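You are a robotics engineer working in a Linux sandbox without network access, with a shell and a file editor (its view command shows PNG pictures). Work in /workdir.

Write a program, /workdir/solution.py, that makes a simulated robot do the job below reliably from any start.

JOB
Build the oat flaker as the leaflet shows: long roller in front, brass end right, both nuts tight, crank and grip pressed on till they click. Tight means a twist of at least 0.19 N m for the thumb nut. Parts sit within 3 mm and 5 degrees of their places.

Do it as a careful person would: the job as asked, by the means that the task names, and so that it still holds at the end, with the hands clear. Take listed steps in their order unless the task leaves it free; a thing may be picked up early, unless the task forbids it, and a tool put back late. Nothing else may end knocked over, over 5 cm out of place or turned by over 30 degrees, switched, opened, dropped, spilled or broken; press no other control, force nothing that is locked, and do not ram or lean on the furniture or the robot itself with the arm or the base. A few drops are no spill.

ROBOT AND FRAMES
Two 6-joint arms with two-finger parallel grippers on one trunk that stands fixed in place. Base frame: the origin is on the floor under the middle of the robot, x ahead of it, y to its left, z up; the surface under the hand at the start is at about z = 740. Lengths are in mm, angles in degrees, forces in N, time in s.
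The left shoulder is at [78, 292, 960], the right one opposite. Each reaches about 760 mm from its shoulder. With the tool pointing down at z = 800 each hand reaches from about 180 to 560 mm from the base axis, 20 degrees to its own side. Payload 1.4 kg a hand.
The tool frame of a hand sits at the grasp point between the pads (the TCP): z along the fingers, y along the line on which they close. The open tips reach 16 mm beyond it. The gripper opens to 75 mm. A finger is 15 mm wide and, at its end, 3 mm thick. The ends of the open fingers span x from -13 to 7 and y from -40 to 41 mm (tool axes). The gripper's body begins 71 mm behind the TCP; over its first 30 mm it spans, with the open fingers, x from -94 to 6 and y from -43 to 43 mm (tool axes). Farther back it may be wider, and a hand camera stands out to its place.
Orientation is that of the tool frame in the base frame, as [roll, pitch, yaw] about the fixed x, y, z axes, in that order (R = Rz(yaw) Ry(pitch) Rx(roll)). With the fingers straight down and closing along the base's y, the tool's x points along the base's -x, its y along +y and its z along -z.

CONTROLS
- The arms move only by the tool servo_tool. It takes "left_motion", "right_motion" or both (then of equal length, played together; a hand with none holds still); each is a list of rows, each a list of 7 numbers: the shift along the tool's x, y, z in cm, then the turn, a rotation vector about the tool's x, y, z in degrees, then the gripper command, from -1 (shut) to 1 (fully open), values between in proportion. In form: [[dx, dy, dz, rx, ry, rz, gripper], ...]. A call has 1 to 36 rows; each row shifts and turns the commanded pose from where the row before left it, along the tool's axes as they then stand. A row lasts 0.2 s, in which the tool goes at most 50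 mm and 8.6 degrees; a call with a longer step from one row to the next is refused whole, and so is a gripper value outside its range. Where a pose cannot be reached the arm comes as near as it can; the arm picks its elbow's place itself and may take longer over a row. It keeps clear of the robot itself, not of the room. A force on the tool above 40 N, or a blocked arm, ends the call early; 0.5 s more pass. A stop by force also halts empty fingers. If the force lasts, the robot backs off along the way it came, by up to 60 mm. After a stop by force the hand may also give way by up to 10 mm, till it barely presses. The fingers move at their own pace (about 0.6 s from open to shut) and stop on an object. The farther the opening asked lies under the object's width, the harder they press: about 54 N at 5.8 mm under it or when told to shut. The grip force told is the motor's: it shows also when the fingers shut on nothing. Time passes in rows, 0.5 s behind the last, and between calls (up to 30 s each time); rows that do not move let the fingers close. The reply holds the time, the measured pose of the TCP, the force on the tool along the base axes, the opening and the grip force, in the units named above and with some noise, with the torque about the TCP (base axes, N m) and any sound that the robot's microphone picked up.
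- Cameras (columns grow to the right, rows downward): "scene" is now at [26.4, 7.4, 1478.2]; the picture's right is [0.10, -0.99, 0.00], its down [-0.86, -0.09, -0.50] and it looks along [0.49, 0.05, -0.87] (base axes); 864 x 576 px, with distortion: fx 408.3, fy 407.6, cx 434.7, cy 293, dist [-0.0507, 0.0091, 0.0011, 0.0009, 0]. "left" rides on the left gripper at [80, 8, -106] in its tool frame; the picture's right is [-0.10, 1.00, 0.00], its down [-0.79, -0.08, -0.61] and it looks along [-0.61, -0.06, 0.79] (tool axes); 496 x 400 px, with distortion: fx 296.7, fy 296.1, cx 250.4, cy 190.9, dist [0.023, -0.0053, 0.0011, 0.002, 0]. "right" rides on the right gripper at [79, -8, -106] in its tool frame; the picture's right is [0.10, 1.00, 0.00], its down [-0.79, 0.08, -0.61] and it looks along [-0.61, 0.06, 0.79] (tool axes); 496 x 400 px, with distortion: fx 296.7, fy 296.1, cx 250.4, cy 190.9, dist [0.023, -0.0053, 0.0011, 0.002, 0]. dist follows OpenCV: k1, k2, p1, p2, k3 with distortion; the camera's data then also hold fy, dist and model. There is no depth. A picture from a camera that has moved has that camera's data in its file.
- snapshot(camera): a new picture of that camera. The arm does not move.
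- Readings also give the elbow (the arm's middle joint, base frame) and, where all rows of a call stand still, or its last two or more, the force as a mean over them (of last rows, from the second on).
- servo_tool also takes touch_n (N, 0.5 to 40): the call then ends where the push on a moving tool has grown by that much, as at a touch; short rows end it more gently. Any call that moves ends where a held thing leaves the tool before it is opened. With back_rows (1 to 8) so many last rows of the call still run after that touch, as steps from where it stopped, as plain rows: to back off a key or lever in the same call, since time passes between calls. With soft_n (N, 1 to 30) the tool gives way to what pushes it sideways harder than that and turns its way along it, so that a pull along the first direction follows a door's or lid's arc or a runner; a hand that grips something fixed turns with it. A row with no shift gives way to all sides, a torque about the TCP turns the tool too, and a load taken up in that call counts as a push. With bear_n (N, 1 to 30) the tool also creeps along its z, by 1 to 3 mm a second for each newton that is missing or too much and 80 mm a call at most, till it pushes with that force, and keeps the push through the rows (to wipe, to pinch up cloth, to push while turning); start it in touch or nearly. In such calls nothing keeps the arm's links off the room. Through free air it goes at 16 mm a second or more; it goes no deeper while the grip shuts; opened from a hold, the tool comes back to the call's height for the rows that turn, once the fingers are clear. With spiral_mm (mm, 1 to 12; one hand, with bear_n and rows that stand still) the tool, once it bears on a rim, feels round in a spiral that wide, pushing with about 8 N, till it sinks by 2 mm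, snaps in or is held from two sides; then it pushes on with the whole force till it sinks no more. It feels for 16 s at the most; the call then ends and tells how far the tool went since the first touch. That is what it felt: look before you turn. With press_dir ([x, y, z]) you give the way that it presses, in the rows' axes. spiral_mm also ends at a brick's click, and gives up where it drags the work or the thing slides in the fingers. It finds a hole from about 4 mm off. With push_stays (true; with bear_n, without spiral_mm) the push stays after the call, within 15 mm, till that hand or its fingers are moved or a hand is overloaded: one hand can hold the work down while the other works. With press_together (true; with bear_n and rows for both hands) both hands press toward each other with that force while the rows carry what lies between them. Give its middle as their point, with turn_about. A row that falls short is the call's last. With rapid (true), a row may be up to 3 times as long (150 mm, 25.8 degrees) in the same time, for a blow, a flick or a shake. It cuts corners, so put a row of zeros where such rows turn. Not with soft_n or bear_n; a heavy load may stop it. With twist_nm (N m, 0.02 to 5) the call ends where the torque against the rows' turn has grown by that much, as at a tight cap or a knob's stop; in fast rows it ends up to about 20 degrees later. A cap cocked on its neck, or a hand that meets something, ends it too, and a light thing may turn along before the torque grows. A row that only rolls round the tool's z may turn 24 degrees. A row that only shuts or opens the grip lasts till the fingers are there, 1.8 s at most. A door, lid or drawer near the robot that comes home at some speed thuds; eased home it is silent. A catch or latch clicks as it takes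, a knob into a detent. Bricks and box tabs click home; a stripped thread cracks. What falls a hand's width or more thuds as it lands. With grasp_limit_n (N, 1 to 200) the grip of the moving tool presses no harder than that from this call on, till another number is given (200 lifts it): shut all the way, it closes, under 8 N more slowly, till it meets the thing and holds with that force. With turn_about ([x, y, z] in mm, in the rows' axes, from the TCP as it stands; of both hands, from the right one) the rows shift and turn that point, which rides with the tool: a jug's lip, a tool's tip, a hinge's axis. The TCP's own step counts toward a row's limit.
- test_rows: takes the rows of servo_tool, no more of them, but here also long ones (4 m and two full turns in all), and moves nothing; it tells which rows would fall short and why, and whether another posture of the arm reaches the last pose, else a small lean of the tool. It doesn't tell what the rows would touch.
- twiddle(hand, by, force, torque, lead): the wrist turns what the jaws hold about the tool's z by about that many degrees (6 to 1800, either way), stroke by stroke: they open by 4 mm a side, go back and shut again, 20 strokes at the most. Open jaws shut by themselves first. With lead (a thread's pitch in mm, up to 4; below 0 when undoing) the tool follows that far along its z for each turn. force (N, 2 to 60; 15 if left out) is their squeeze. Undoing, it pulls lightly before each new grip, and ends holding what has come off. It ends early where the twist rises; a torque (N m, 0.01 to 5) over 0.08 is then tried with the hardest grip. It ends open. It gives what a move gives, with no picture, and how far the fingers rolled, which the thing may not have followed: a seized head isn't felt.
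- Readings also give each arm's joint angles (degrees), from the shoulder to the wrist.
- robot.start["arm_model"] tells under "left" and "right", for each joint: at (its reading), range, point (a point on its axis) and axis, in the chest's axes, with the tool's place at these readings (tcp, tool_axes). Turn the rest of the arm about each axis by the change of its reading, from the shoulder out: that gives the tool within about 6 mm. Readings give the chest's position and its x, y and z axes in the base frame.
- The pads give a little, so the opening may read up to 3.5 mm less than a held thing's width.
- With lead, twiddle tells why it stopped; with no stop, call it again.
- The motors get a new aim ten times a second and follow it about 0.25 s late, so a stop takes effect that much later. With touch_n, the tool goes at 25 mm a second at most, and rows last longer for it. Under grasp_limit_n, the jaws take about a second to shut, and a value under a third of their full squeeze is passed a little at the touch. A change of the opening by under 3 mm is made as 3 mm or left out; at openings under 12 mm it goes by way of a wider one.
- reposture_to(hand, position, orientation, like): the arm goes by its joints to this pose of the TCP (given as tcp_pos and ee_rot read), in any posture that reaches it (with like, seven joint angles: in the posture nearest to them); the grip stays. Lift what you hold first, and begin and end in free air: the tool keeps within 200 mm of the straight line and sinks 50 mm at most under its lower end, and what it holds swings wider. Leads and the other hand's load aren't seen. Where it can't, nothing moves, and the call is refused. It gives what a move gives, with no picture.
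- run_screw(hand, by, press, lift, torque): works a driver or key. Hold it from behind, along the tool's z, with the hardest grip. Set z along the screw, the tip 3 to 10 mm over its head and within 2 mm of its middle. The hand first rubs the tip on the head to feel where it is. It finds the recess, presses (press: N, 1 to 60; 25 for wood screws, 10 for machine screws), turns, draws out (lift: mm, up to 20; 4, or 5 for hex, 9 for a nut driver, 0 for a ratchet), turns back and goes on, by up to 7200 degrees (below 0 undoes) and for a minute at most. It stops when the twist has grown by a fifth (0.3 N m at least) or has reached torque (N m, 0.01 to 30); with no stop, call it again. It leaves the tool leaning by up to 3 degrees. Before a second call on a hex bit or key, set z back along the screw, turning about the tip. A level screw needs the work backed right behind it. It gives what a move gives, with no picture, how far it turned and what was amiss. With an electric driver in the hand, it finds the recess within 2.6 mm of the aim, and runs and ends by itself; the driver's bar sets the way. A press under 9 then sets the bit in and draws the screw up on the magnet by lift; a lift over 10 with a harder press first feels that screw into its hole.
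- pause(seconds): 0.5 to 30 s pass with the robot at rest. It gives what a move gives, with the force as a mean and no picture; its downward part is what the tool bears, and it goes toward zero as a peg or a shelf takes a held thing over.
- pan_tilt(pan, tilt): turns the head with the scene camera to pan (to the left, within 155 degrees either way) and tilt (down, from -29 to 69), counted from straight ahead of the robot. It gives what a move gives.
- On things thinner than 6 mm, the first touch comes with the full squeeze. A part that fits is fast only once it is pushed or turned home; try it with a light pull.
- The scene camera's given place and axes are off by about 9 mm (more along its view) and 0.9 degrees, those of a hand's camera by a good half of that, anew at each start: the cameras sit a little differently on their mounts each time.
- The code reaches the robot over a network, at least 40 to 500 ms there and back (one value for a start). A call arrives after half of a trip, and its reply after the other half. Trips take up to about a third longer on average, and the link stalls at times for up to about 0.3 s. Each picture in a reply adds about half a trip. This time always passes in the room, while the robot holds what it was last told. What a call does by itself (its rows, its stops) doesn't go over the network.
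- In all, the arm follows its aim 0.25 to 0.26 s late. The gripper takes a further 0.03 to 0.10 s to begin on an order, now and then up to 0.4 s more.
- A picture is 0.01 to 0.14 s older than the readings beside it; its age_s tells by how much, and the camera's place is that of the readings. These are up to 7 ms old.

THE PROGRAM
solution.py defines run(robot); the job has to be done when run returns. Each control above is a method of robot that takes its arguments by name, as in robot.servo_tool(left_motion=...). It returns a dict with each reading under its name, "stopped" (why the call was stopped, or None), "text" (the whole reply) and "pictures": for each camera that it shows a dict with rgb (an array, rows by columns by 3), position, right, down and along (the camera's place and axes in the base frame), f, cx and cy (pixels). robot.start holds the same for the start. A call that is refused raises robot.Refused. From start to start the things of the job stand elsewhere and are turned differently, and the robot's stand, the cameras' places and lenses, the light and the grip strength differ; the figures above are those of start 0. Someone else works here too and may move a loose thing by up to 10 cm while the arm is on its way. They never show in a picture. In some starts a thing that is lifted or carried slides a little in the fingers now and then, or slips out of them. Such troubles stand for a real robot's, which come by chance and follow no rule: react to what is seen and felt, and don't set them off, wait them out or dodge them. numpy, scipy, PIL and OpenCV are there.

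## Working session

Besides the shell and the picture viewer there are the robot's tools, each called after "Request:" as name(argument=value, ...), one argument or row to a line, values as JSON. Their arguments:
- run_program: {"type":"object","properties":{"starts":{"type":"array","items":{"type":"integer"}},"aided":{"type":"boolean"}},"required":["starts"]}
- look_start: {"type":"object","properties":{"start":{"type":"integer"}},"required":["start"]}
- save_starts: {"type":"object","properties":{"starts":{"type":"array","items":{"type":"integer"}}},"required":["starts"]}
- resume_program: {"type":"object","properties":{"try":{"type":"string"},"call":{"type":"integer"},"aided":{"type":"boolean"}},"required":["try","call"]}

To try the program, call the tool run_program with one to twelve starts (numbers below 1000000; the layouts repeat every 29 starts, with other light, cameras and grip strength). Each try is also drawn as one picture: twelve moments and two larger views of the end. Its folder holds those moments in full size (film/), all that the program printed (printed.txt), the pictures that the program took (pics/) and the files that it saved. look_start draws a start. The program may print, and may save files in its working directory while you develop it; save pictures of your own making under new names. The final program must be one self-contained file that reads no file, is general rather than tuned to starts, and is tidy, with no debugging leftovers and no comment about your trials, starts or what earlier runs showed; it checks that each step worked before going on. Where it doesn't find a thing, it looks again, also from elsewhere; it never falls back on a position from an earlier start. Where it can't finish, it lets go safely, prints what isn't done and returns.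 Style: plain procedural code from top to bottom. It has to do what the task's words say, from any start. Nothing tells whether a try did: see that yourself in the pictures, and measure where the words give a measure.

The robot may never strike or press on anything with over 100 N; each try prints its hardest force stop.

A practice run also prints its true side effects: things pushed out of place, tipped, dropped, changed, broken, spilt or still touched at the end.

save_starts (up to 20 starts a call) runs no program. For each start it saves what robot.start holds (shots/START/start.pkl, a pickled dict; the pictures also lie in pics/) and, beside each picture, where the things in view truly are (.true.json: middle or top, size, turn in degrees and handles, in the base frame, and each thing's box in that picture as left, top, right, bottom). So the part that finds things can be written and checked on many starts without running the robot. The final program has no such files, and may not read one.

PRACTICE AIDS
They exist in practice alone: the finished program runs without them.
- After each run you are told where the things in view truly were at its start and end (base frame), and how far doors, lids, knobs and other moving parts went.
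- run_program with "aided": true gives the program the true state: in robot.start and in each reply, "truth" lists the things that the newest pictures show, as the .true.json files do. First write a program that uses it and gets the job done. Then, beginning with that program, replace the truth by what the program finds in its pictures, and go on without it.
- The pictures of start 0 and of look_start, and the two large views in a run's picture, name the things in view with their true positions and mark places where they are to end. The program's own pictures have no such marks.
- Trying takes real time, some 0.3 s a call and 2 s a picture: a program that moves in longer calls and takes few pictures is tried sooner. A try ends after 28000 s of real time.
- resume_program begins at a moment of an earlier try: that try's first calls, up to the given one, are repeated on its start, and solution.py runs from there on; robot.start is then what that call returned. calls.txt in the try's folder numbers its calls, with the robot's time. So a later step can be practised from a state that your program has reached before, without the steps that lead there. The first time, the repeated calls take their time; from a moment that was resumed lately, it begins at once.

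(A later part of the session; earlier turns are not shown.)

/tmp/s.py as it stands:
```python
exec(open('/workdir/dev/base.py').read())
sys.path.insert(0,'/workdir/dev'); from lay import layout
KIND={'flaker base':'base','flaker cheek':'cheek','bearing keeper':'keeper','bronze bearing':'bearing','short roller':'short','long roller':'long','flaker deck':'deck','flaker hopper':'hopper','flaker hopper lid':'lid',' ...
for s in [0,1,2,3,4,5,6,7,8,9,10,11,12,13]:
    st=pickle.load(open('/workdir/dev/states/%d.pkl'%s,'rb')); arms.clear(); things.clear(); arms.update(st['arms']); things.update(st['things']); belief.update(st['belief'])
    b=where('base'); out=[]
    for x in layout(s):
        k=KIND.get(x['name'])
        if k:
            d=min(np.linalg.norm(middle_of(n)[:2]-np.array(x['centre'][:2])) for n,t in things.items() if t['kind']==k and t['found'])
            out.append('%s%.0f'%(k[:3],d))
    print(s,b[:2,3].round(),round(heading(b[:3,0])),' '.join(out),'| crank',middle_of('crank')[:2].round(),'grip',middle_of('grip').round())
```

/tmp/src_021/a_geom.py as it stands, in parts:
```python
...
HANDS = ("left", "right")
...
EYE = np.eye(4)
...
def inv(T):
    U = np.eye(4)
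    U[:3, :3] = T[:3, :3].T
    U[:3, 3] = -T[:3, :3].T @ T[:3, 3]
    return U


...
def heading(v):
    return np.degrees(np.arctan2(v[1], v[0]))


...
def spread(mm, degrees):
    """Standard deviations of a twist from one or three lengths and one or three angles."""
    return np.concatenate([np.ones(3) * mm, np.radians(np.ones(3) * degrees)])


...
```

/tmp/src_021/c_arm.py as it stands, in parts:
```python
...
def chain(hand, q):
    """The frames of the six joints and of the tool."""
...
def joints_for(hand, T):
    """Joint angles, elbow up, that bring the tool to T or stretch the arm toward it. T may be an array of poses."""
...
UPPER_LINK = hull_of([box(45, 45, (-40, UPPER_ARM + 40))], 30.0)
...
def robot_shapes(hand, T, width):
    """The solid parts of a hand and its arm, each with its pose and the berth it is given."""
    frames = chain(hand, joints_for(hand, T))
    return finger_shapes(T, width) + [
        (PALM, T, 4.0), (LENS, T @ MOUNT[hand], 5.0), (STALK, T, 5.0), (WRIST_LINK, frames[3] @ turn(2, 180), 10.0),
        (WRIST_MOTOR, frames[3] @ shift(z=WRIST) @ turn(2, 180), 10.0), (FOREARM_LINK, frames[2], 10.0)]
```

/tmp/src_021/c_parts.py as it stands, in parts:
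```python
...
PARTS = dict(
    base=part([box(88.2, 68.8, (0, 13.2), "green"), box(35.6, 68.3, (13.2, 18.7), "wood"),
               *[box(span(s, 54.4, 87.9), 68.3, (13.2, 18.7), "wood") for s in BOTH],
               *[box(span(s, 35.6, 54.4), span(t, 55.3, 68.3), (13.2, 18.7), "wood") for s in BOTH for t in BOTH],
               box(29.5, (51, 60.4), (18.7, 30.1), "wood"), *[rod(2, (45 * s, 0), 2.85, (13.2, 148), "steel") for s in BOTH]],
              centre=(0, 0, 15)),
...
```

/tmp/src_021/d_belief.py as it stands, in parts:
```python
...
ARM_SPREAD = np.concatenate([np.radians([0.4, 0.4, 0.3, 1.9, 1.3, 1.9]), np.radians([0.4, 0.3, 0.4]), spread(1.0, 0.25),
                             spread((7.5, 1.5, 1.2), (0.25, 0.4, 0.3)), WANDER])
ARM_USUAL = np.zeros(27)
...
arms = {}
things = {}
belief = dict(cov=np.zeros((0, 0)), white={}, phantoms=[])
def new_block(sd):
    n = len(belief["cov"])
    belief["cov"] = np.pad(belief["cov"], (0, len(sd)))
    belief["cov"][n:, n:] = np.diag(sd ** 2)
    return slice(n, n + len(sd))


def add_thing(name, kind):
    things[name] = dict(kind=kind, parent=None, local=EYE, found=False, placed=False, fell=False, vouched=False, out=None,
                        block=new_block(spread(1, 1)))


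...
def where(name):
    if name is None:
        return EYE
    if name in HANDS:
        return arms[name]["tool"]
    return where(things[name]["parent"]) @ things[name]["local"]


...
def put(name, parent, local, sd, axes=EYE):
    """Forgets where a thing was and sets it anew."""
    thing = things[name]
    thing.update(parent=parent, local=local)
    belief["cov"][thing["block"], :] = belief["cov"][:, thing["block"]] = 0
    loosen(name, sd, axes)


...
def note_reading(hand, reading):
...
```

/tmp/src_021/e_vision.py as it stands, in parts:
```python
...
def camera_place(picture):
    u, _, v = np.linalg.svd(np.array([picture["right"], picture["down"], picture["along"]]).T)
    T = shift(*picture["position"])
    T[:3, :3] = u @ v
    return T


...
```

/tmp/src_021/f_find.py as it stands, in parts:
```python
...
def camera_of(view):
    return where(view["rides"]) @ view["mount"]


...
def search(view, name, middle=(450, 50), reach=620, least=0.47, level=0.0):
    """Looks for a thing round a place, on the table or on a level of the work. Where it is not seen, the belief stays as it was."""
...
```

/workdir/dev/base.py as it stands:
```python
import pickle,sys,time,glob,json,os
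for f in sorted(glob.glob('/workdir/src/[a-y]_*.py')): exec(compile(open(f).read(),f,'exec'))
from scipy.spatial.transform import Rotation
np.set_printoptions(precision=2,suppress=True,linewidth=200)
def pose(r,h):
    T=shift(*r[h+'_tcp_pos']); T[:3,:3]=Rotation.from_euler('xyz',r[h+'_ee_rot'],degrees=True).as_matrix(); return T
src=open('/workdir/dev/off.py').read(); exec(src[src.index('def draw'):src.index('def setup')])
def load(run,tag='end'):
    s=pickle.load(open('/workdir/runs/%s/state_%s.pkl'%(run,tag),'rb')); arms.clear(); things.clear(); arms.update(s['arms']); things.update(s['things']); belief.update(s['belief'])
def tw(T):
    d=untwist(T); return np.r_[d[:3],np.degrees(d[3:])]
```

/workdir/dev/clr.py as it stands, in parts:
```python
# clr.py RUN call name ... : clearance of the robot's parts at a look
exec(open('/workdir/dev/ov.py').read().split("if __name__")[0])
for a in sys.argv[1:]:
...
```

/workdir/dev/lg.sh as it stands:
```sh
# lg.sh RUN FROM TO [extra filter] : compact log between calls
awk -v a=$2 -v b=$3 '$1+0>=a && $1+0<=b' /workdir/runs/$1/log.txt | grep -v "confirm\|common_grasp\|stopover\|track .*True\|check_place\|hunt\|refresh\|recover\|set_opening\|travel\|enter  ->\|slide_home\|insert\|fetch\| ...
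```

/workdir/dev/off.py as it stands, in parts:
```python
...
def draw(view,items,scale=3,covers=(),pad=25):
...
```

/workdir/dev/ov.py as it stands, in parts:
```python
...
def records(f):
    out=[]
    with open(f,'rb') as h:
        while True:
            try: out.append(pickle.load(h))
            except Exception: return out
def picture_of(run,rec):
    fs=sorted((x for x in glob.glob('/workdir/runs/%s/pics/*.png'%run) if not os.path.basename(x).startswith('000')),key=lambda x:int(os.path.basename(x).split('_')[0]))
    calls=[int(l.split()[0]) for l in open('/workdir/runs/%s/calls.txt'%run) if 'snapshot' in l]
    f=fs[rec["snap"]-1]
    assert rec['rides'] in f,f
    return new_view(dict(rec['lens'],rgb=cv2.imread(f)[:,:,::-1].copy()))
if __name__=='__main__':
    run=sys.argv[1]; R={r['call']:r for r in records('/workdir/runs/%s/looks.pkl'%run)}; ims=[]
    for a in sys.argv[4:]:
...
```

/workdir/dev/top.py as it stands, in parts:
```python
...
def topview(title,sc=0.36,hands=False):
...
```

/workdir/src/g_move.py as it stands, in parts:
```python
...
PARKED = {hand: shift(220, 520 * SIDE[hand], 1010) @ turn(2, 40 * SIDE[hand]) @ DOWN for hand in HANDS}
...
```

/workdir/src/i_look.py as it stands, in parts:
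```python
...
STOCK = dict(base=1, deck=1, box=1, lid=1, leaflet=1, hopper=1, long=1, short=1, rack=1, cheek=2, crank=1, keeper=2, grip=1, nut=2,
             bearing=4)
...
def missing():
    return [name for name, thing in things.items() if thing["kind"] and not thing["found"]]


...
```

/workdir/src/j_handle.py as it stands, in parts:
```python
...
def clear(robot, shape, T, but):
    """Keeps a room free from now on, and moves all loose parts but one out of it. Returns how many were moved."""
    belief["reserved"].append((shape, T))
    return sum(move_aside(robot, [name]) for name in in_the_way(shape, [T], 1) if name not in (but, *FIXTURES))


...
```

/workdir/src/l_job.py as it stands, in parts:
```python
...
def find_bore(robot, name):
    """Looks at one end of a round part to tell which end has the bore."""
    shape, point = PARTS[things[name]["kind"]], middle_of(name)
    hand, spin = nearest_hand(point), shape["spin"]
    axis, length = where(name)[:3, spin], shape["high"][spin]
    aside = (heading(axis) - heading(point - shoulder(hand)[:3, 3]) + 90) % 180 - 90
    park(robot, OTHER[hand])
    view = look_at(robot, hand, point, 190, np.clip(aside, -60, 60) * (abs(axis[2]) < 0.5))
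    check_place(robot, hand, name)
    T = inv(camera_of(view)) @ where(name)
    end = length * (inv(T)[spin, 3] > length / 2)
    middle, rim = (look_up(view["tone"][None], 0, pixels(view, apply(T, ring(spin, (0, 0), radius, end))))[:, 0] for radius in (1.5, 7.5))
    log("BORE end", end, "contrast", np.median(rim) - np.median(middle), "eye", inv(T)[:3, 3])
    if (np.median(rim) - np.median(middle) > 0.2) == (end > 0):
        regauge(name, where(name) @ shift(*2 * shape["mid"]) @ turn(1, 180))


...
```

```bash
cd /workdir && for r in runs/021_*; do echo "== $r"; grep -E "MISHAP|SKIPPED" $r/log.txt | cut -c1-110 | awk '{$1="";$2="";print}' | uniq -c | head -24; done
```

```text
== runs/021_start14
      1   MISHAP the crank did not click
      1   ==== SKIPPED 14
      1   MISHAP the grip did not click
      1   ==== SKIPPED 15
== runs/021_start15
      1   MISHAP the bearing 1 would not go in
      1   MISHAP the keeper 2 would not go in
      1   MISHAP the crank did not click
      1   ==== SKIPPED 14
      1   MISHAP the grip did not click
      1   ==== SKIPPED 15
== runs/021_start16
      1   MISHAP the bearing 3 would not go in
      1   MISHAP the bearing 3 is not to be seen in its place
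      3   MISHAP no bearing can be held as needed
== runs/021_start17
      1   MISHAP the right hand met something
      1   MISHAP stopped in row 36 (left hand): the force on the tool passed its limit at 40 N (the readings
      3   MISHAP a pose was out of reach
== runs/021_start18
      5   MISHAP no keeper can be held as needed
      1   ==== SKIPPED 10
      1   MISHAP the deck has to be taken another way
      1   MISHAP the deck is not to be seen in its place
      2   MISHAP the deck was not where it had been seen
      1   MISHAP no deck can be held as needed
      1   ==== SKIPPED 11
      1   MISHAP the crank did not click
      1   ==== SKIPPED 14
      1   MISHAP the grip is not to be seen on its pin
      1   MISHAP no place to look from
      1   MISHAP the grip did not click
      1   ==== SKIPPED 15
      1   MISHAP no free way for the right hand
      1   MISHAP the hopper was not where it had been seen
      1   MISHAP no free way for the right hand
      1   MISHAP the hopper was not where it had been seen
      1   MISHAP no free way for the right hand
      1   ==== SKIPPED 16
== runs/021_start19
      1   MISHAP the cheek 2 would not go in
      2   MISHAP the left hand met something
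      1   MISHAP the bearing 4 would not go in
      1   MISHAP the keeper 1 does not sit in its place
      2   MISHAP the keeper 2 would not go in
      1   MISHAP the keeper 2 does not sit in its place
      1   MISHAP the crank is not to be seen on its shaft
      1   MISHAP the crank did not click
      1   ==== SKIPPED 14
      1   MISHAP the grip did not click
      1   ==== SKIPPED 15
== runs/021_start21
      2   MISHAP the cheek 2 would not go in
      5   MISHAP no bearing can be held as needed
== runs/021_start24
      1   MISHAP the cheek 1 would not go in
      4   MISHAP the keeper 1 would not go in
      1   MISHAP the keeper 1 does not sit in its place
      1   ==== SKIPPED 10
      4   MISHAP the nut 1 is not on its rod
      1   MISHAP the crank did not click
      1   ==== SKIPPED 14
      1   MISHAP the grip did not click
      1   ==== SKIPPED 15
== runs/021_start25
      1   MISHAP the short does not sit in its place
      1   MISHAP the keeper 1 does not sit in its place
      2   MISHAP the keeper 1 would not go in
      1   MISHAP the crank did not click
      1   ==== SKIPPED 14
      1   MISHAP the grip did not click
      1   ==== SKIPPED 15
== runs/021_start26
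      1   MISHAP stopped in row 4 (left hand): the held thing left the tool; the commanded pose is now the me
      1   MISHAP the nut 1 would not go in
      5   MISHAP the nut 1 is not on its rod
      1   ==== SKIPPED 13
      1   MISHAP the crank did not click
      1   ==== SKIPPED 14
      1   MISHAP the grip did not click
      1   ==== SKIPPED 15
== runs/021_start27
      1   MISHAP the keeper 2 would not go in
      5   MISHAP no crank can be held as needed
      1   ==== SKIPPED 14
      5   MISHAP the crank is not to be seen on its shaft
      1   ==== SKIPPED 15
== runs/021_start28
      1   MISHAP the keeper 1 would not go in
      5   MISHAP no keeper can be held as needed
      1   ==== SKIPPED 10
      1   MISHAP the deck is not to be seen in its place
      3   MISHAP the deck was not where it had been seen
      1   MISHAP a pose was out of reach
      1   ==== SKIPPED 11
      1   MISHAP the nut 2 was not where it had been seen
      2   MISHAP the deck was not where it had been seen
      1   MISHAP the crank did not click
      1   ==== SKIPPED 14
      1   MISHAP the grip did not click
      1   ==== SKIPPED 15
      1   MISHAP no place to look from
      1   MISHAP the hopper was not where it had been seen
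      1   MISHAP the fingers missed the hopper
      1   MISHAP the hopper was not where it had been seen
      1   MISHAP the fingers missed the hopper
      1   ==== SKIPPED 16
      1   MISHAP the lid is not to be seen in its place
      4   MISHAP the lid was not where it had been seen
      1   ==== SKIPPED 17
      1   MISHAP the box was not where it had been seen
      4   MISHAP the box does not sit in its place
```

```bash
cd /workdir && export OMP_NUM_THREADS=1 OPENBLAS_NUM_THREADS=1 && sed -i 's/np.median(rim) - np.median(middle) > 0.2) == /np.median(rim) - np.median(middle) > 0.35) == /' src/l_job.py && cat > /tmp/t1.py <<'E'
__name__='x'
exec(open('/workdir/dev/top.py').read())
ims=[]
for run,name in (('021_start16','bearing 3'),('021_start21',None),('021_start18',None),('021_start28',None),('021_start27','crank'),('021_start17','base')):
    import glob
    tags=sorted(x[-6:-4] for x in glob.glob('/workdir/runs/%s/state_[0-9]*.pkl'%run))
    load(run,'end'); print(run,tags)
    for n,t in things.items():
        if t['kind'] and not t['placed'] and t['kind'] in('bearing','keeper','crank','base'): print('  ',n,t['found'],t['parent'],t['fell'],where(n)[:3,3],where(n)[2,:3])
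    ims.append(topview(run,0.55,True))
cv2.imwrite('/tmp/m.png',np.vstack([np.hstack(ims[i:i+2]) for i in range(0,len(ims),2)]))
E
python3 /tmp/t1.py
```

```text
021_start16 ['00', '01', '02', '03', '04', '05', '06']
   crank True None False [ 354.06 -353.92  751.2 ] [-0.    1.    0.05]
   keeper 1 True None False [661.36 435.27 739.74] [0.01 0.   1.  ]
   keeper 2 True None False [577.9  342.56 739.65] [0.01 0.   1.  ]
   bearing 3 True None True [351.61 -26.26 788.7 ] [ 0. -0. -1.]
021_start21 ['00', '01', '02', '03', '04', '05', '06']
   crank True None False [ 301.15 -216.06  751.  ] [-0.    1.    0.05]
   keeper 1 True None False [569.28 395.93 739.83] [-0.  0.  1.]
   keeper 2 True None False [504.44 469.49 739.93] [0. 0. 1.]
   bearing 2 True None False [739.15 -85.88 739.99] [0. 0. 1.]
021_start18 ['00', '01', '02', '03', '04', '05', '06', '07', '08', '09', '10', '13', '14', '18', '19']
   keeper 1 True None True [592.04 322.02 748.94] [-1.   -0.   -0.01]
021_start28 ['00', '01', '02', '03', '04', '05', '06', '07', '08', '09', '10', '13', '14']
   keeper 2 True None True [595.01 324.94 748.66] [-1. -0.  0.]
021_start27 ['00', '01', '02', '03', '04', '05', '06', '07', '08', '09', '10', '11', '12', '13', '14', '17', '18', '19']
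   crank True None True [ 305.89 -219.18  757.07] [-0.98  0.03 -0.17]
021_start17 ['00']
   base True None False [393.21  31.78 740.  ] [0. 0. 1.]
   crank True None False [ 407.89 -325.29  751.11] [-0.    1.    0.05]
   keeper 1 True None False [757.28 359.59 740.01] [-0.  0.  1.]
   keeper 2 True None False [742.15 486.8  739.99] [ 0. -0.  1.]
   bearing 1 True None False [ 380.77 -101.42  739.91] [-0.   -0.01  1.  ]
   bearing 2 True None True [442.91 243.07 739.95] [-0.  0.  1.]
   bearing 3 True None False [370.02 214.1  739.74] [0.01 0.   1.  ]
   bearing 4 True None True [574.27 328.   739.85] [0. 0. 1.]
```

View /tmp/m.png

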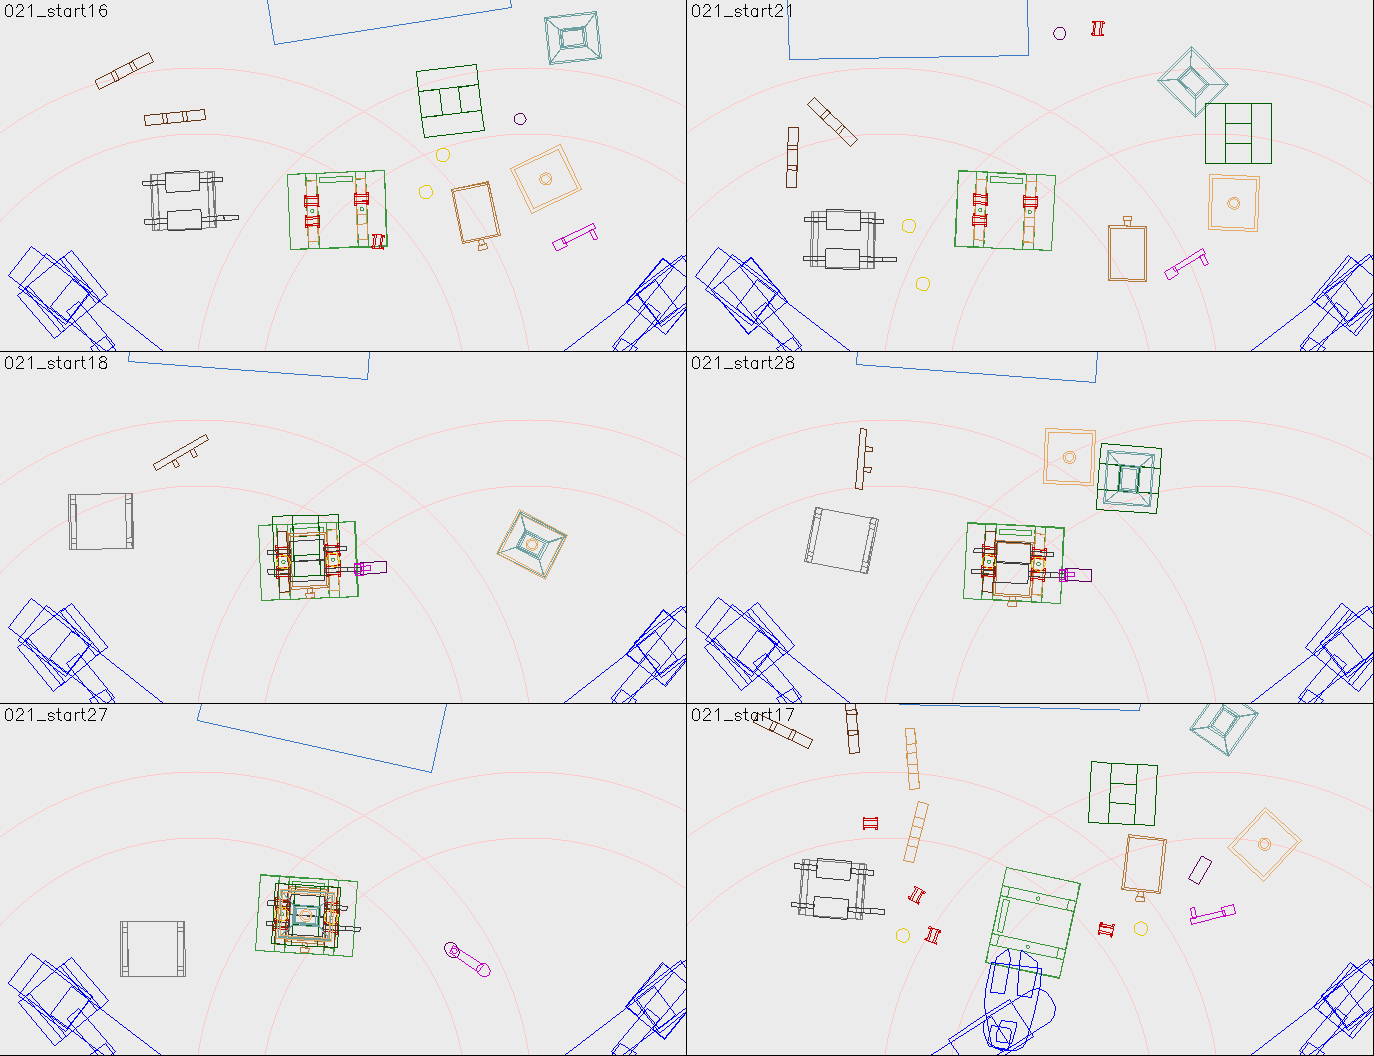

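```bash
cd /workdir && for r in 21 18 28 27; do echo "=== $r"; n=$(grep -m1 "can be held" runs/021_start$r/log.txt | awk '{print $1}'); W=170 bash dev/lg.sh 021_start$r $((n-75)) $((n+3)) "lead\|line_up\|slide_on\|inspect\|is_in_place  ->\|reach_for" | tail -32; done
```

```text
=== 21
 624 1621 move_aside False (17s)
 624 1621 clear 1 (20s)
 624 1621 uncover True (20s)
 624 1621 move_aside (bearing 2) ([left g110 open41 cost0.5 way[-22. 1. 39.]],[left g230 open41 cost0.5 way[-22. 1. 39.]],[left g235 open41 cost0.6 way[-12. 1. 44.]],[lef
 624 1621 move_aside False (5s)
 624 1621 uncover bearing 2
 624 1621 clear {..} [739. -86. 740.] bearing 2
 624 1621 move_aside (grip)
 624 1621 move_aside False (18s)
 624 1621 clear 0 (18s)
 624 1621 uncover False (18s)
 624 1621 MISHAP no bearing can be held as needed
 626 1656 ==== STEP 6 bearing
 626 1656 move_aside (bearing 2) ([left g110 open41 cost0.4 way[-22. 1. 39.]],[left g230 open41 cost0.4 way[-22. 1. 39.]],[left g235 open41 cost0.4 way[-11. 1. 44.]],[lef
 626 1656 move_aside False (5s)
 626 1656 uncover bearing 2
 626 1656 clear {..} [739. -86. 740.] bearing 2
 626 1656 move_aside (grip)
 626 1656 move_aside False (17s)
 626 1656 clear 0 (17s)
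 626 1656 uncover False (17s)
 626 1656 MISHAP no bearing can be held as needed
 627 1656 ==== STEP 6 bearing
 627 1656 move_aside (bearing 2) ([left g110 open41 cost0.4 way[-22. 1. 39.]],[left g230 open41 cost0.4 way[-22. 1. 39.]],[left g235 open41 cost0.4 way[-11. 1. 44.]],[lef
 627 1656 move_aside False (5s)
 627 1656 uncover bearing 2
 627 1656 clear {..} [739. -86. 740.] bearing 2
 627 1656 move_aside (grip)
 627 1656 move_aside False (18s)
 627 1656 clear 0 (18s)
 627 1656 uncover False (18s)
 627 1656 MISHAP no bearing can be held as needed
=== 18
 755 1895 move_aside (nut 2)
 755 1895 take nut 2 [left g237 open40 cost0.2 way[-12. -0. 43.]] [0. 0. 25.]
 756 1908 is_in_place left nut 2
 759 1915 is_in_place left nut 2
 765 1923 set_down nut 2 [left g237 open40 cost0.5 way[-10. 6. 43.]]
 772 1940 is_in_place left nut 2
 773 1940 move_aside True 
 773 1940 clear 1 
 773 1940 uncover True 
 773 1940 move_aside (keeper 1) ([left g231 open34 cost2.0 way[-23. -1. 39.]],[left g111 open34 cost2.0 way[-23. -1. 39.]],[right g111 open34 cost2.1 way[-23. -1. 39.]],[
 773 1940 move_aside False (3s)
 773 1940 uncover keeper 1
 773 1940 clear {..} [603. 328. 740.] keeper 1
 773 1940 clear 0 
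 773 1940 uncover False 
 773 1940 MISHAP no keeper can be held as needed
 775 1947 ==== STEP 10 keeper
 775 1947 move_aside (keeper 1) ([left g231 open34 cost2.0 way[-23. -1. 39.]],[left g111 open34 cost2.0 way[-23. -1. 39.]],[right g111 open34 cost2.0 way[-23. -1. 39.]],[
 775 1947 move_aside False (3s)
 775 1947 uncover keeper 1
 775 1947 clear {..} [603. 328. 740.] keeper 1
 775 1947 clear 0 
 775 1947 uncover False 
 775 1947 MISHAP no keeper can be held as needed
 776 1947 ==== STEP 10 keeper
 776 1947 move_aside (keeper 1) ([left g231 open34 cost2.0 way[-23. -1. 39.]],[left g111 open34 cost2.0 way[-23. -1. 39.]],[right g111 open34 cost2.0 way[-23. -1. 39.]],[
 776 1947 move_aside False (3s)
 776 1947 uncover keeper 1
 776 1947 clear {..} [603. 328. 740.] keeper 1
 776 1947 clear 0 
 776 1947 uncover False 
 776 1947 MISHAP no keeper can be held as needed
=== 28
 528 1332 set_down keeper 2 [left g4912 open31 cost2.5 way[-22. -28. 28.]]
 530 1337 track keeper 2 False m0.20/q0.27/L261/s4 m0.39/q0.40/L160/s5 moved [0. -0. 0. 0. 0. -0.]
 535 1350 is_in_place left keeper 2
 536 1350 track keeper 2 False m0.15/q0.26/L464/s5 m0.16/q0.27/L476/s4 moved [-0. 0. 0. 0. -0. -0.]
 536 1350 search keeper 2 [597. 339. 752.] 130 
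 536 1350 look_at left [597. 339. 752.] 300
 538 1354 look_at 
 538 1354 search keeper 2 [597. 339. 752.] 150 q0.73 c0.87 m0.73 
 538 1354 move_aside True (4s)
 538 1354 move_aside (keeper 2) ([left g231 open34 cost2.0 way[-23. 1. 39.]],[left g111 open34 cost2.0 way[-23. 1. 39.]],[right g111 open34 cost2.0 way[-23. 1. 39.]],[rig
 538 1354 move_aside False (4s)
 538 1354 uncover keeper 2
 538 1354 clear {..} [593. 340. 740.] keeper 2
 538 1354 clear 0 
 538 1354 uncover False 
 538 1354 MISHAP no keeper can be held as needed
 540 1363 ==== STEP 10 keeper
 540 1363 move_aside (keeper 2) ([left g231 open34 cost2.0 way[-23. 1. 39.]],[left g111 open34 cost2.0 way[-23. 1. 39.]],[right g111 open34 cost2.0 way[-23. 1. 39.]],[rig
 540 1363 move_aside False (2s)
 540 1363 uncover keeper 2
 540 1363 clear {..} [593. 340. 740.] keeper 2
 540 1363 clear 0 
 540 1363 uncover False 
 540 1363 MISHAP no keeper can be held as needed
 541 1363 ==== STEP 10 keeper
 541 1363 move_aside (keeper 2) ([left g231 open34 cost2.0 way[-23. 1. 39.]],[left g111 open34 cost2.0 way[-23. 1. 39.]],[right g111 open34 cost2.0 way[-23. 1. 39.]],[rig
 541 1363 move_aside False (2s)
 541 1363 uncover keeper 2
 541 1363 clear {..} [593. 340. 740.] keeper 2
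 541 1363 clear 0 
 541 1363 uncover False 
 541 1363 MISHAP no keeper can be held as needed
=== 27
1329 3450 move_aside True 
1329 3450 clear 1 
1329 3450 uncover True 
1329 3450 move_aside (crank) ([left g505 open16 cost1.3 way[-11. 0. 44.]],[left g955 open38 cost0.2 way[-10. 12. 42.]],[right g835 open38 cost3.2 way[-22. -11. 38.]],[lef
1329 3450 move_aside False 
1329 3450 uncover crank
1329 3450 clear {..} [355. -202. 740.] crank
1329 3450 clear 0 
1329 3450 uncover False 
1329 3450 MISHAP no crank can be held as needed
1331 3459 ==== STEP 14 crank
1331 3459 clear {..} [404. 102. 741.] crank
1331 3459 clear 0 
1331 3459 slip_on crank long [86. 0. 0.] 12
1331 3459 move_aside (crank) ([left g505 open16 cost1.3 way[-11. 0. 44.]],[left g955 open38 cost0.2 way[-10. 12. 42.]],[right g835 open38 cost3.2 way[-22. -11. 38.]],[lef
1331 3459 move_aside False 
1331 3459 uncover crank
1331 3459 clear {..} [355. -202. 740.] crank
1331 3459 clear 0 
1331 3459 uncover False 
1331 3459 MISHAP no crank can be held as needed
1332 3459 ==== STEP 14 crank
1332 3459 clear {..} [404. 102. 741.] crank
1332 3459 clear 0 
1332 3459 slip_on crank long [86. 0. 0.] 12
1332 3459 move_aside (crank) ([left g505 open16 cost1.3 way[-11. 0. 44.]],[left g955 open38 cost0.2 way[-10. 12. 42.]],[right g835 open38 cost3.2 way[-22. -11. 38.]],[lef
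1332 3459 move_aside False 
1332 3459 uncover crank
1332 3459 clear {..} [355. -202. 740.] crank
1332 3459 clear 0 
1332 3459 uncover False 
1332 3459 MISHAP no crank can be held as needed
```

```bash
cd /workdir && grep -n "bearing 2" runs/021_start21/log.txt | grep -v "confirm\|common_grasp\|stopover" | cut -c1-170 | head -40; echo; grep -n "keeper 1" runs/021_start18/log.txt | grep -v "confirm\|common_grasp" | cut -c1-170 | head -24; echo;  grep -n "crank" runs/021_start27/log.txt | grep -v "confirm\|common_grasp" | cut -c1-170 | head -24
```

```text
25:   5     8  search bearing 2 -> q0.62 c0.89 m0.62  
1040: 606  1575  move_aside (bearing 2) ([left g110 open41 cost0.4 way[-22.   1.  39.]],[left g230 open41 cost0.4 way[-22.   1.  39.]],[left g235 open41 cost0.4 way[-12. 
1043: 606  1575  uncover bearing 2
1044: 606  1575   clear {..} [739. -86. 740.] bearing 2
1075: 624  1621  move_aside (bearing 2) ([left g110 open41 cost0.5 way[-22.   1.  39.]],[left g230 open41 cost0.5 way[-22.   1.  39.]],[left g235 open41 cost0.6 way[-12. 
1078: 624  1621  uncover bearing 2
1079: 624  1621   clear {..} [739. -86. 740.] bearing 2
1093: 626  1656  move_aside (bearing 2) ([left g110 open41 cost0.4 way[-22.   1.  39.]],[left g230 open41 cost0.4 way[-22.   1.  39.]],[left g235 open41 cost0.4 way[-11. 
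1096: 626  1656  uncover bearing 2
1097: 626  1656   clear {..} [739. -86. 740.] bearing 2
1110: 627  1656  move_aside (bearing 2) ([left g110 open41 cost0.4 way[-22.   1.  39.]],[left g230 open41 cost0.4 way[-22.   1.  39.]],[left g235 open41 cost0.4 way[-11. 
1113: 627  1656  uncover bearing 2
1114: 627  1656   clear {..} [739. -86. 740.] bearing 2
1127: 628  1656  move_aside (bearing 2) ([left g110 open41 cost0.4 way[-22.   1.  39.]],[left g230 open41 cost0.4 way[-22.   1.  39.]],[left g235 open41 cost0.4 way[-11. 
1130: 628  1656  uncover bearing 2
1131: 628  1656   clear {..} [739. -86. 740.] bearing 2
1144: 629  1656  move_aside (bearing 2) ([left g110 open41 cost0.4 way[-22.   1.  39.]],[left g230 open41 cost0.4 way[-22.   1.  39.]],[left g235 open41 cost0.4 way[-11. 
1147: 629  1656  uncover bearing 2
1148: 629  1656   clear {..} [739. -86. 740.] bearing 2

18:   4     4  search keeper 1 -> q0.82 c0.86 m0.82  
1321: 737  1856  move_aside (keeper 1) ([left g231 open34 cost2.0 way[-23.  -1.  39.]],[left g111 open34 cost2.0 way[-23.  -1.  39.]],[right g111 open34 cost2.0 way[-23. 
1324: 737  1856   stopover keeper 1 {..} ([left g231 open34 cost2.0 way[-23.  -1.  39.]],[left g111 open34 cost2.0 way[-23.  -1.  39.]],[right g111 open34 cost2.0 way[-23
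1325: 737  1856   take keeper 1 [left g2967 open31 cost1.7 way[-39.   6.  22.]] [ 0.  0. 25.]
1326: 737  1856    reach_for keeper 1 [left g2967 open31 cost1.7 way[-39.   6.  22.]] [11. -3. 25.]
1328: 738  1862     is_in_place left keeper 1
1329: 739  1862      track keeper 1 True m0.79/q0.81/L684/s9 m0.80/q0.81/L685/s3 moved [ 2.   4.1  0.6  0.1  0.2 -1.1]
1331: 741  1869     is_in_place left keeper 1
1332: 742  1869      track keeper 1 True m0.77/q0.78/L778/s6 m0.78/q0.78/L780/s1 moved [ 0.3 -1.4  0.1  0.1  0.1 -0.1]
1335: 748  1880    track keeper 1 False m0.22/q0.39/L616/s9 m0.23/q0.40/L648/s4 moved [-0.  0.  0. -0.  0.  0.]
1336: 748  1880   set_down keeper 1 [left g2967 open31 cost3.2 way[-38.  -9.  22.]]
1338: 750  1885    track keeper 1 False m0.22/q0.35/L577/s7 m0.22/q0.35/L582/s5 moved [ 0.  0.  0.  0. -0. -0.]
1340: 754  1895    is_in_place left keeper 1
1341: 755  1895     track keeper 1 False m0.37/q0.39/L741/s7 m0.38/q0.40/L742/s7 moved [-0.  0.  0.  0. -0. -0.]
1342: 755  1895     search keeper 1 [596. 327. 752.] 130 -> q0.77 c0.73 m0.76  
1346: 755  1895  move_aside (keeper 1) ([left g231 open34 cost2.0 way[-23.  -1.  39.]],[left g111 open34 cost2.0 way[-23.  -1.  39.]],[right g111 open34 cost2.0 way[-23. 
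1347: 755  1895   stopover keeper 1 {..} ([left g231 open34 cost2.0 way[-23.  -1.  39.]],[left g111 open34 cost2.0 way[-23.  -1.  39.]],[right g111 open34 cost2.0 way[-23
1349: 755  1895  uncover keeper 1
1350: 755  1895   clear {..} [603. 328. 740.] keeper 1
1380: 773  1940  move_aside (keeper 1) ([left g231 open34 cost2.0 way[-23.  -1.  39.]],[left g111 open34 cost2.0 way[-23.  -1.  39.]],[right g111 open34 cost2.1 way[-23. 
1381: 773  1940   stopover keeper 1 {..} ([left g231 open34 cost2.0 way[-23.  -1.  39.]],[left g111 open34 cost2.0 way[-23.  -1.  39.]],[right g111 open34 cost2.1 way[-23
1383: 773  1940  uncover keeper 1
1384: 773  1940   clear {..} [603. 328. 740.] keeper 1
1395: 775  1947  move_aside (keeper 1) ([left g231 open34 cost2.0 way[-23.  -1.  39.]],[left g111 open34 cost2.0 way[-23.  -1.  39.]],[right g111 open34 cost2.0 way[-23. 

18:   5     8  search crank -> q0.57 c0.86 m0.57  
1905:1277  3312 ==== STEP 14 crank
1906:1277  3312 clear {..} [404. 103. 741.] crank
1959:1312  3409 slip_on crank long [86.  0.  0.] 12
1960:1312  3409  fetch crank [382.  18. 840.] [ -2. -34.  -0.]
1962:1312  3409   move_aside (crank) ([left g505 open16 cost1.3 way[-11.   0.  44.]],[left g955 open38 cost0.2 way[-10.  12.  42.]],[right g835 open38 cost3.2 way[-22. -1
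1963:1312  3409    stopover crank {..} ([left g505 open16 cost1.3 way[-11.   0.  44.]],[left g955 open38 cost0.2 way[-10.  12.  42.]],[right g835 open38 cost3.2 way[-22. 
1965:1312  3409   uncover crank
1966:1312  3409    clear {..} [ 354. -202.  740.] crank
1994:1329  3450   move_aside (crank) ([left g505 open16 cost1.3 way[-11.   0.  44.]],[left g955 open38 cost0.2 way[-10.  12.  42.]],[right g835 open38 cost3.2 way[-22. -1
1995:1329  3450    stopover crank {..} ([left g505 open16 cost1.3 way[-11.   0.  44.]],[left g955 open38 cost0.2 way[-10.  12.  42.]],[right g835 open38 cost3.2 way[-22. 
1997:1329  3450   uncover crank
1998:1329  3450    clear {..} [ 355. -202.  740.] crank
2001:1329  3450 MISHAP no crank can be held as needed
2006:1331  3459 ==== STEP 14 crank
2007:1331  3459 clear {..} [404. 102. 741.] crank
2009:1331  3459 slip_on crank long [86.  0.  0.] 12
2010:1331  3459  fetch crank [382.  18. 840.] [ -2. -34.  -0.]
2012:1331  3459   move_aside (crank) ([left g505 open16 cost1.3 way[-11.   0.  44.]],[left g955 open38 cost0.2 way[-10.  12.  42.]],[right g835 open38 cost3.2 way[-22. -1
2013:1331  3459    stopover crank {..} ([left g505 open16 cost1.3 way[-11.   0.  44.]],[left g955 open38 cost0.2 way[-10.  12.  42.]],[right g835 open38 cost3.2 way[-22. 
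2015:1331  3459   uncover crank
2016:1331  3459    clear {..} [ 355. -202.  740.] crank
2019:1331  3459 MISHAP no crank can be held as needed
2023:1332  3459 ==== STEP 14 crank
```

```bash
cd /workdir && export OMP_NUM_THREADS=1 && sed -n 5,45p runs/021_start21/log.txt | cut -c1-150 | grep -i "search\|hunt"; grep -n "bearing\|crank" runs/021_start27/log.txt | grep -v "confirm\|common_grasp" | grep crank | cut -c1-170 | head -8; sed -n 1905,1962p runs/021_start27/log.txt | grep -v "confirm" | cut -c1-150 | grep "take\|set_down\|search"; python3 dev/ov.py 021_start21 1 1300 5; cp /tmp/m.png /tmp/m1.png;  python3 dev/ov.py 021_start27 2 650 5:crank:60 1277:crank:60 
```

```text
   5     8  search base -> q0.70 c0.77 m0.69  
   5     8  search deck -> q0.85 c0.91 m0.85  
   5     8  search box -> q0.86 c0.83 m0.86  
   5     8  search lid -> q0.65 c0.95 m0.64  
   5     8  search leaflet -> q0.51 c0.71 m0.50  
   5     8  search hopper -> q0.56 c0.93 m0.56  
   5     8  search long -> q0.71 c0.85 m0.70  (4s)
   5     8  search short -> q0.73 c0.88 m0.73  (2s)
   5     8  search rack -> q0.74 c0.69 m0.74  
   5     8  search cheek 1 -> q0.77 c0.92 m0.77  
   5     8  search cheek 2 -> q0.79 c0.79 m0.79  
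   5     8  search crank -> q0.70 c0.93 m0.70  
   5     8  search keeper 1 -> q0.83 c0.92 m0.83  
   5     8  search keeper 2 -> q0.79 c0.88 m0.79  
   5     8  search grip -> q0.70 c0.68 m0.69  
   5     8  search nut 1 -> q0.82 c0.77 m0.82  
   5     8  search nut 2 -> q0.81 c0.68 m0.81  
   5     8  search bearing 1 -> q0.65 c0.87 m0.65  
   5     8  search bearing 2 -> q0.62 c0.89 m0.62  
   5     8  search bearing 3 -> q0.68 c0.86 m0.68  
   5     8  search bearing 4 -> q0.66 c0.84 m0.66  
18:   5     8  search crank -> q0.57 c0.86 m0.57  
1905:1277  3312 ==== STEP 14 crank
1906:1277  3312 clear {..} [404. 103. 741.] crank
1959:1312  3409 slip_on crank long [86.  0.  0.] 12
1960:1312  3409  fetch crank [382.  18. 840.] [ -2. -34.  -0.]
1962:1312  3409   move_aside (crank) ([left g505 open16 cost1.3 way[-11.   0.  44.]],[left g955 open38 cost0.2 way[-10.  12.  42.]],[right g835 open38 cost3.2 way[-22. -1
1963:1312  3409    stopover crank {..} ([left g505 open16 cost1.3 way[-11.   0.  44.]],[left g955 open38 cost0.2 way[-10.  12.  42.]],[right g835 open38 cost3.2 way[-22. 
1965:1312  3409   uncover crank
1277  3312   take box [left g1195 open20 cost0.3 way[-11.   0.  44.]] [ 0.  0. 25.]
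1285  3334   set_down box [left g1195 open20 cost0.5 way[-10.  -6.  43.]]
1294  3359   take grip [right g90 open37 cost0.4 way[ 0. -0. 45.]] [ 0.  0. 25.]
1304  3389   set_down grip [right g90 open37 cost1.0 way[-0.  0. 45.]]
```

View /tmp/m1.png

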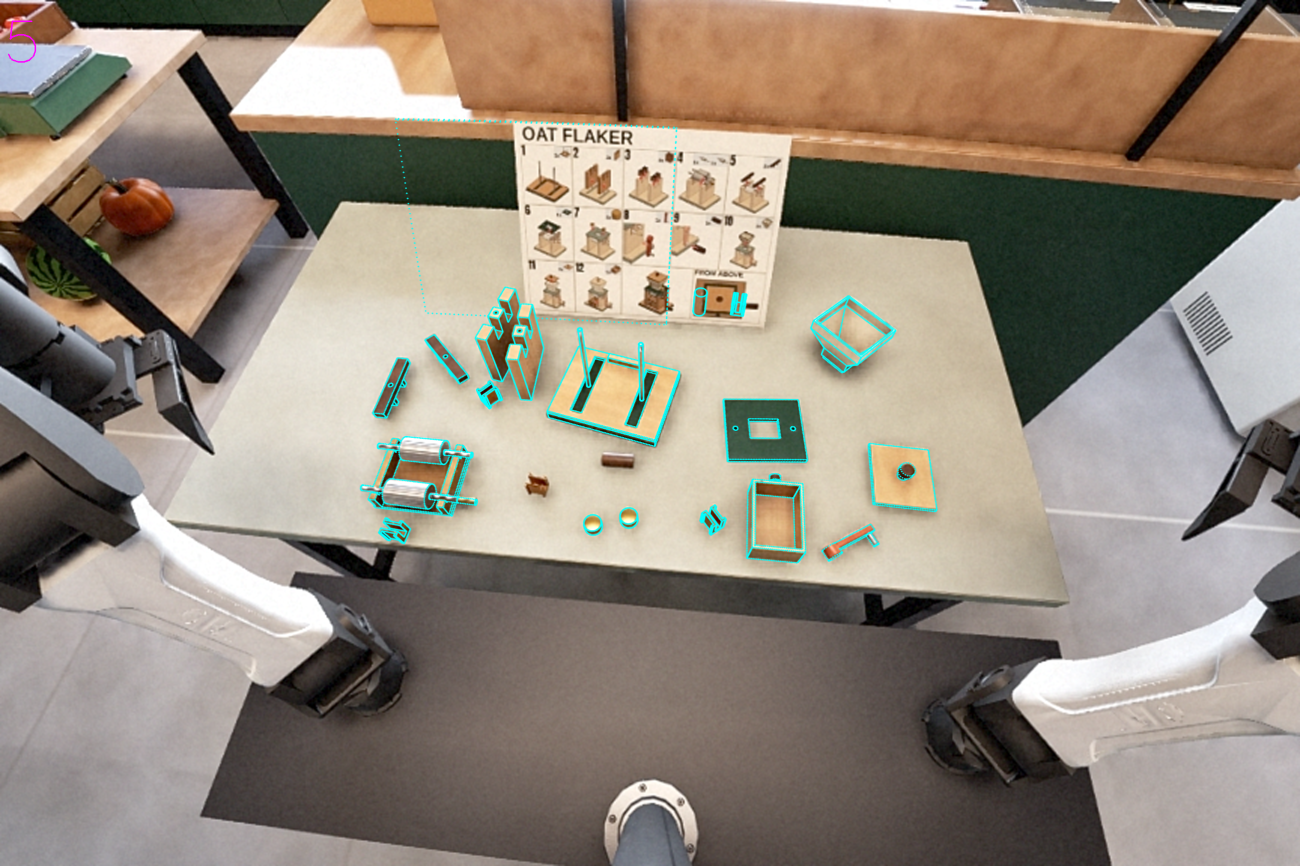

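View /tmp/m.png

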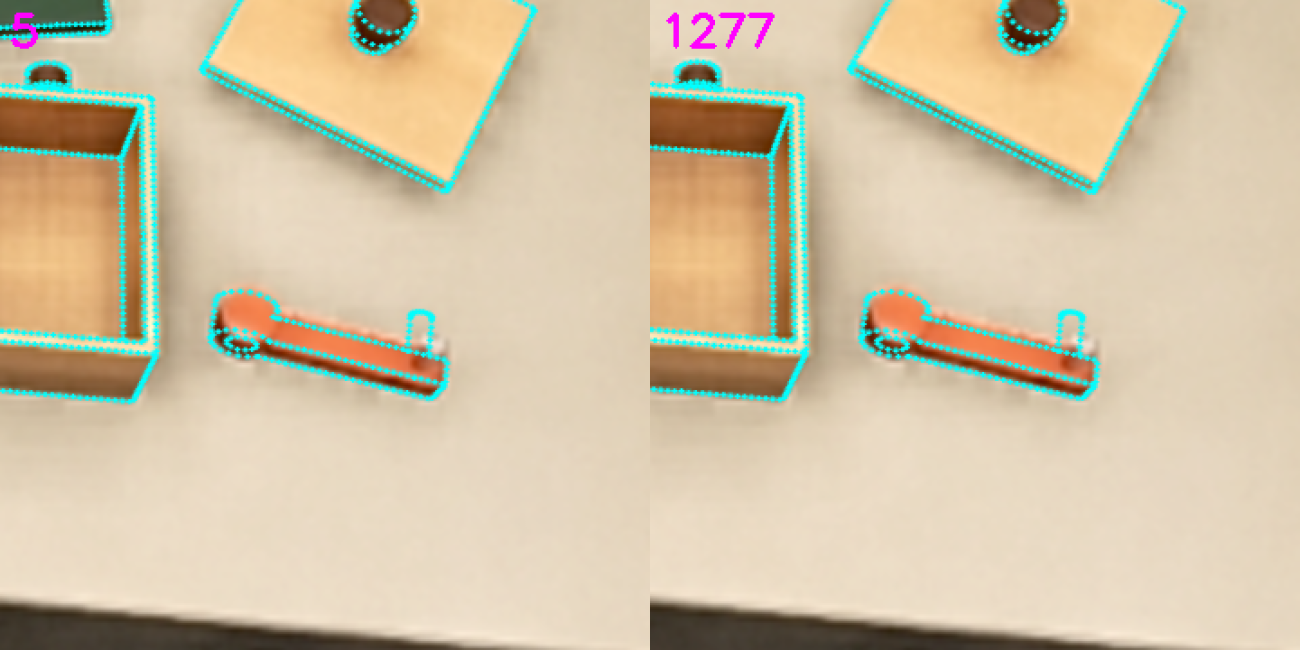

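```bash
cd /workdir && export OMP_NUM_THREADS=1 OPENBLAS_NUM_THREADS=1 && cat > dev/sv.py <<'E'
# sv.py RUN... : the first scene search again, offline -> /tmp/sv/RUN.png, RUN.pkl
src=open('/workdir/dev/ov.py').read(); exec(src[:src.index("if __name__")])
os.makedirs('/tmp/sv',exist_ok=True)
def scene_of(run):
    r=records('/workdir/runs/%s/looks.pkl'%run)[0]; v=picture_of(run,r)
    arms.clear(); things.clear(); belief.update(cov=np.zeros((0,0)),white={},phantoms=[],reserved=[],clicked=False)
    for h in HANDS:
        arms[h]=dict(error=ARM_USUAL.copy(),block=new_block(ARM_SPREAD),reading=r['reading'][h],aim=PARKED[h],opening=75.,width=75.,holds=None,span=0.,exit=None,trail=np.zeros(6)); note_reading(h,r['reading'][h])
    add_thing('scene',None)
    for kind,count in STOCK.items():
        for k in range(count): add_thing(kind if count==1 else '%s %d'%(kind,k+1),kind)
    js=sorted(glob.glob('/workdir/runs/%s/pics/*scene.json'%run))[1]; c=json.load(open(js))
    put('scene',None,camera_place(c),spread((9,9,12),1.0))
    v=dict(v,rides='scene',mount=EYE,shades=[])
    for hand in HANDS:
        T=where(hand); links=robot_shapes(hand,T,75)+[(UPPER_LINK,chain(hand,joints_for(hand,T))[1],0)]
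        v['shades']+=[(shape,inv(camera_of(v))@U) for shape,U,_ in links]
    return v
def rest_of(n):
    s=PARTS[things[n]['kind']]; return int(np.argmax([r[2,:3]@where(n)[2,:3] for r in s['rests']]))
if __name__=='__main__':
  for run in sys.argv[1:]:
    v=scene_of(run); t0=time.time(); out=[]
    for n in missing():
        if os.environ.get('ONLY') and things[n]['kind'] not in os.environ['ONLY'].split(','): continue
        f=search(v,n,least=0.35 if n=='base' else 0.47)
        out.append('%s%s'%(n[:3],'%d:%d'%(rest_of(n),100*f['rank']) if f else '--')+('/q%d/c%d'%(100*f['quality'],100*f['colour']) if f and n=='leaflet' else ''))
    print(run[-7:],'%.0fs'%(time.time()-t0),' '.join(out),where('leaflet')[:2,3].round(),round(heading(where('leaflet')[:3,0])),flush=True)
    im=draw(v,[(PARTS[t['kind']],inv(camera_of(v))@where(n)) for n,t in things.items() if t['found']],3,[],pad=None)
    cv2.imwrite('/tmp/sv/%s.png'%run,im); pickle.dump(dict(things=things,belief=belief),open('/tmp/sv/%s.pkl'%run,'wb'))
E
ls runs/013_start1/ runs/021_start21/pics | head -30; cat runs/021_start21/pics/00*scene.json | head -c 600; grep -n "def draw" -A22 dev/off.py
```

```text
runs/013_start1/:
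calls.pkl
calls.txt
film
film.png
log.txt
looks.pkl
pics
printed.txt
solution.py
state_00.pkl
state_end.pkl

runs/021_start21/pics:
000_left.json
000_left.png
000_right.json
000_right.png
000_scene.json
000_scene.png
005_scene.json
005_scene.png
006_scene.json
006_scene.png
009_left.json
009_left.png
012_left.json
012_left.png
016_right.json
016_right.png
{"position": [29.2, 11.0, 1481.5], "right": [0.1446, -0.9895, 0.0], "down": [-0.8367, -0.1223, -0.5338], "along": [0.5282, 0.0772, -0.8456], "f": 362.0, "cx": 434.7, "cy": 293.0, "fy": 361.4, "dist": [-0.0507, 0.0091, 0.0011, 0.0009, 0], "model": "radial", "age_s": 0.024}{"position": [26.8, 6.3, 1478.6], "right": [0.0859, -0.9963, 0.0], "down": [-0.862, -0.0744, -0.5014], "along": [0.4995, 0.0431, -0.8652], "f": 362.0, "cx": 434.7, "cy": 293.0, "fy": 361.4, "dist": [-0.0507, 0.0091, 0.0011, 0.0009, 0], "model": "radial", "age_s": 0.052}{"position": [26.8, 6.3, 1478.6], "right": [0.086, -0.996320:def draw(view,items,scale=3,covers=(),pad=25):
21-    im=cv2.resize(np.clip(255*(view['rgb'][:,:,::-1]/255.)**.75,0,255).astype(np.uint8),None,fx=scale,fy=scale,interpolation=cv2.INTER_CUBIC); al=[np.zeros((0,2))]
22-    for k,(part,T) in enumerate(items):
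23-        idx,uv,nrm,L=seen_edges(view,part,T,[x for j,x in enumerate(items) if j!=k]+list(covers)); al.append(uv)
24-        for p in uv: cv2.circle(im,tuple(np.round(((p+.5)*scale-.5)*8).astype(int)),8 if scale>1.5 else 5,(255,255,0),-1,cv2.LINE_AA,3)
25-    al=np.vstack(al)
26-    if pad is not None and len(al):
27-        c=(al.min(0)+al.max(0))/2; h=(al.max(0)-al.min(0)).max()/2+pad
28-        B=1000; im=cv2.copyMakeBorder(im,B,B,B,B,cv2.BORDER_CONSTANT)
29-        a=((c-h)*scale).astype(int)+B; b=((c+h)*scale).astype(int)+B; im=im[a[1]:b[1],a[0]:b[0]]
30-    return np.ascontiguousarray(im[::-1,::-1]) if view['rgb'].shape[1]==496 else im
31-def sheet(ims,cols,size=380,f='/tmp/m.png'):
32-    ims=[cv2.resize(i,(size,size*i.shape[0]//i.shape[1]),interpolation=cv2.INTER_AREA) for i in ims]
33-    H=max(i.shape[0] for i in ims); M=np.zeros(((len(ims)+cols-1)//cols*H,cols*size,3),np.uint8)
34-    for k,i in enumerate(ims): M[k//cols*H:k//cols*H+i.shape[0],k%cols*size:(k%cols+1)*size]=i
35-    cv2.imwrite(f,M)
36-def setup(run):
37-    L=pickle.load(open('/workdir/runs/%s/log.pkl'%run,'rb')); log=L[0]
38-    st=pickle.load(open('/workdir/shots/%s/start.pkl'%run.split('start')[1],'rb'))
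39-    arms.clear(); things.clear(); belief['cov']=np.zeros((0,0))
40-    for h in HANDS:
41-        arms[h]=dict(error=np.zeros(27),block=new_block(ARM_SPREAD),reading=pose(st,h)); arms[h]['error'][11]=-5
42-        arms[h]['given']=inv(pose(st,h))@camera_place(st['pictures'][h]); note_reading(h,pose(st,h))
```

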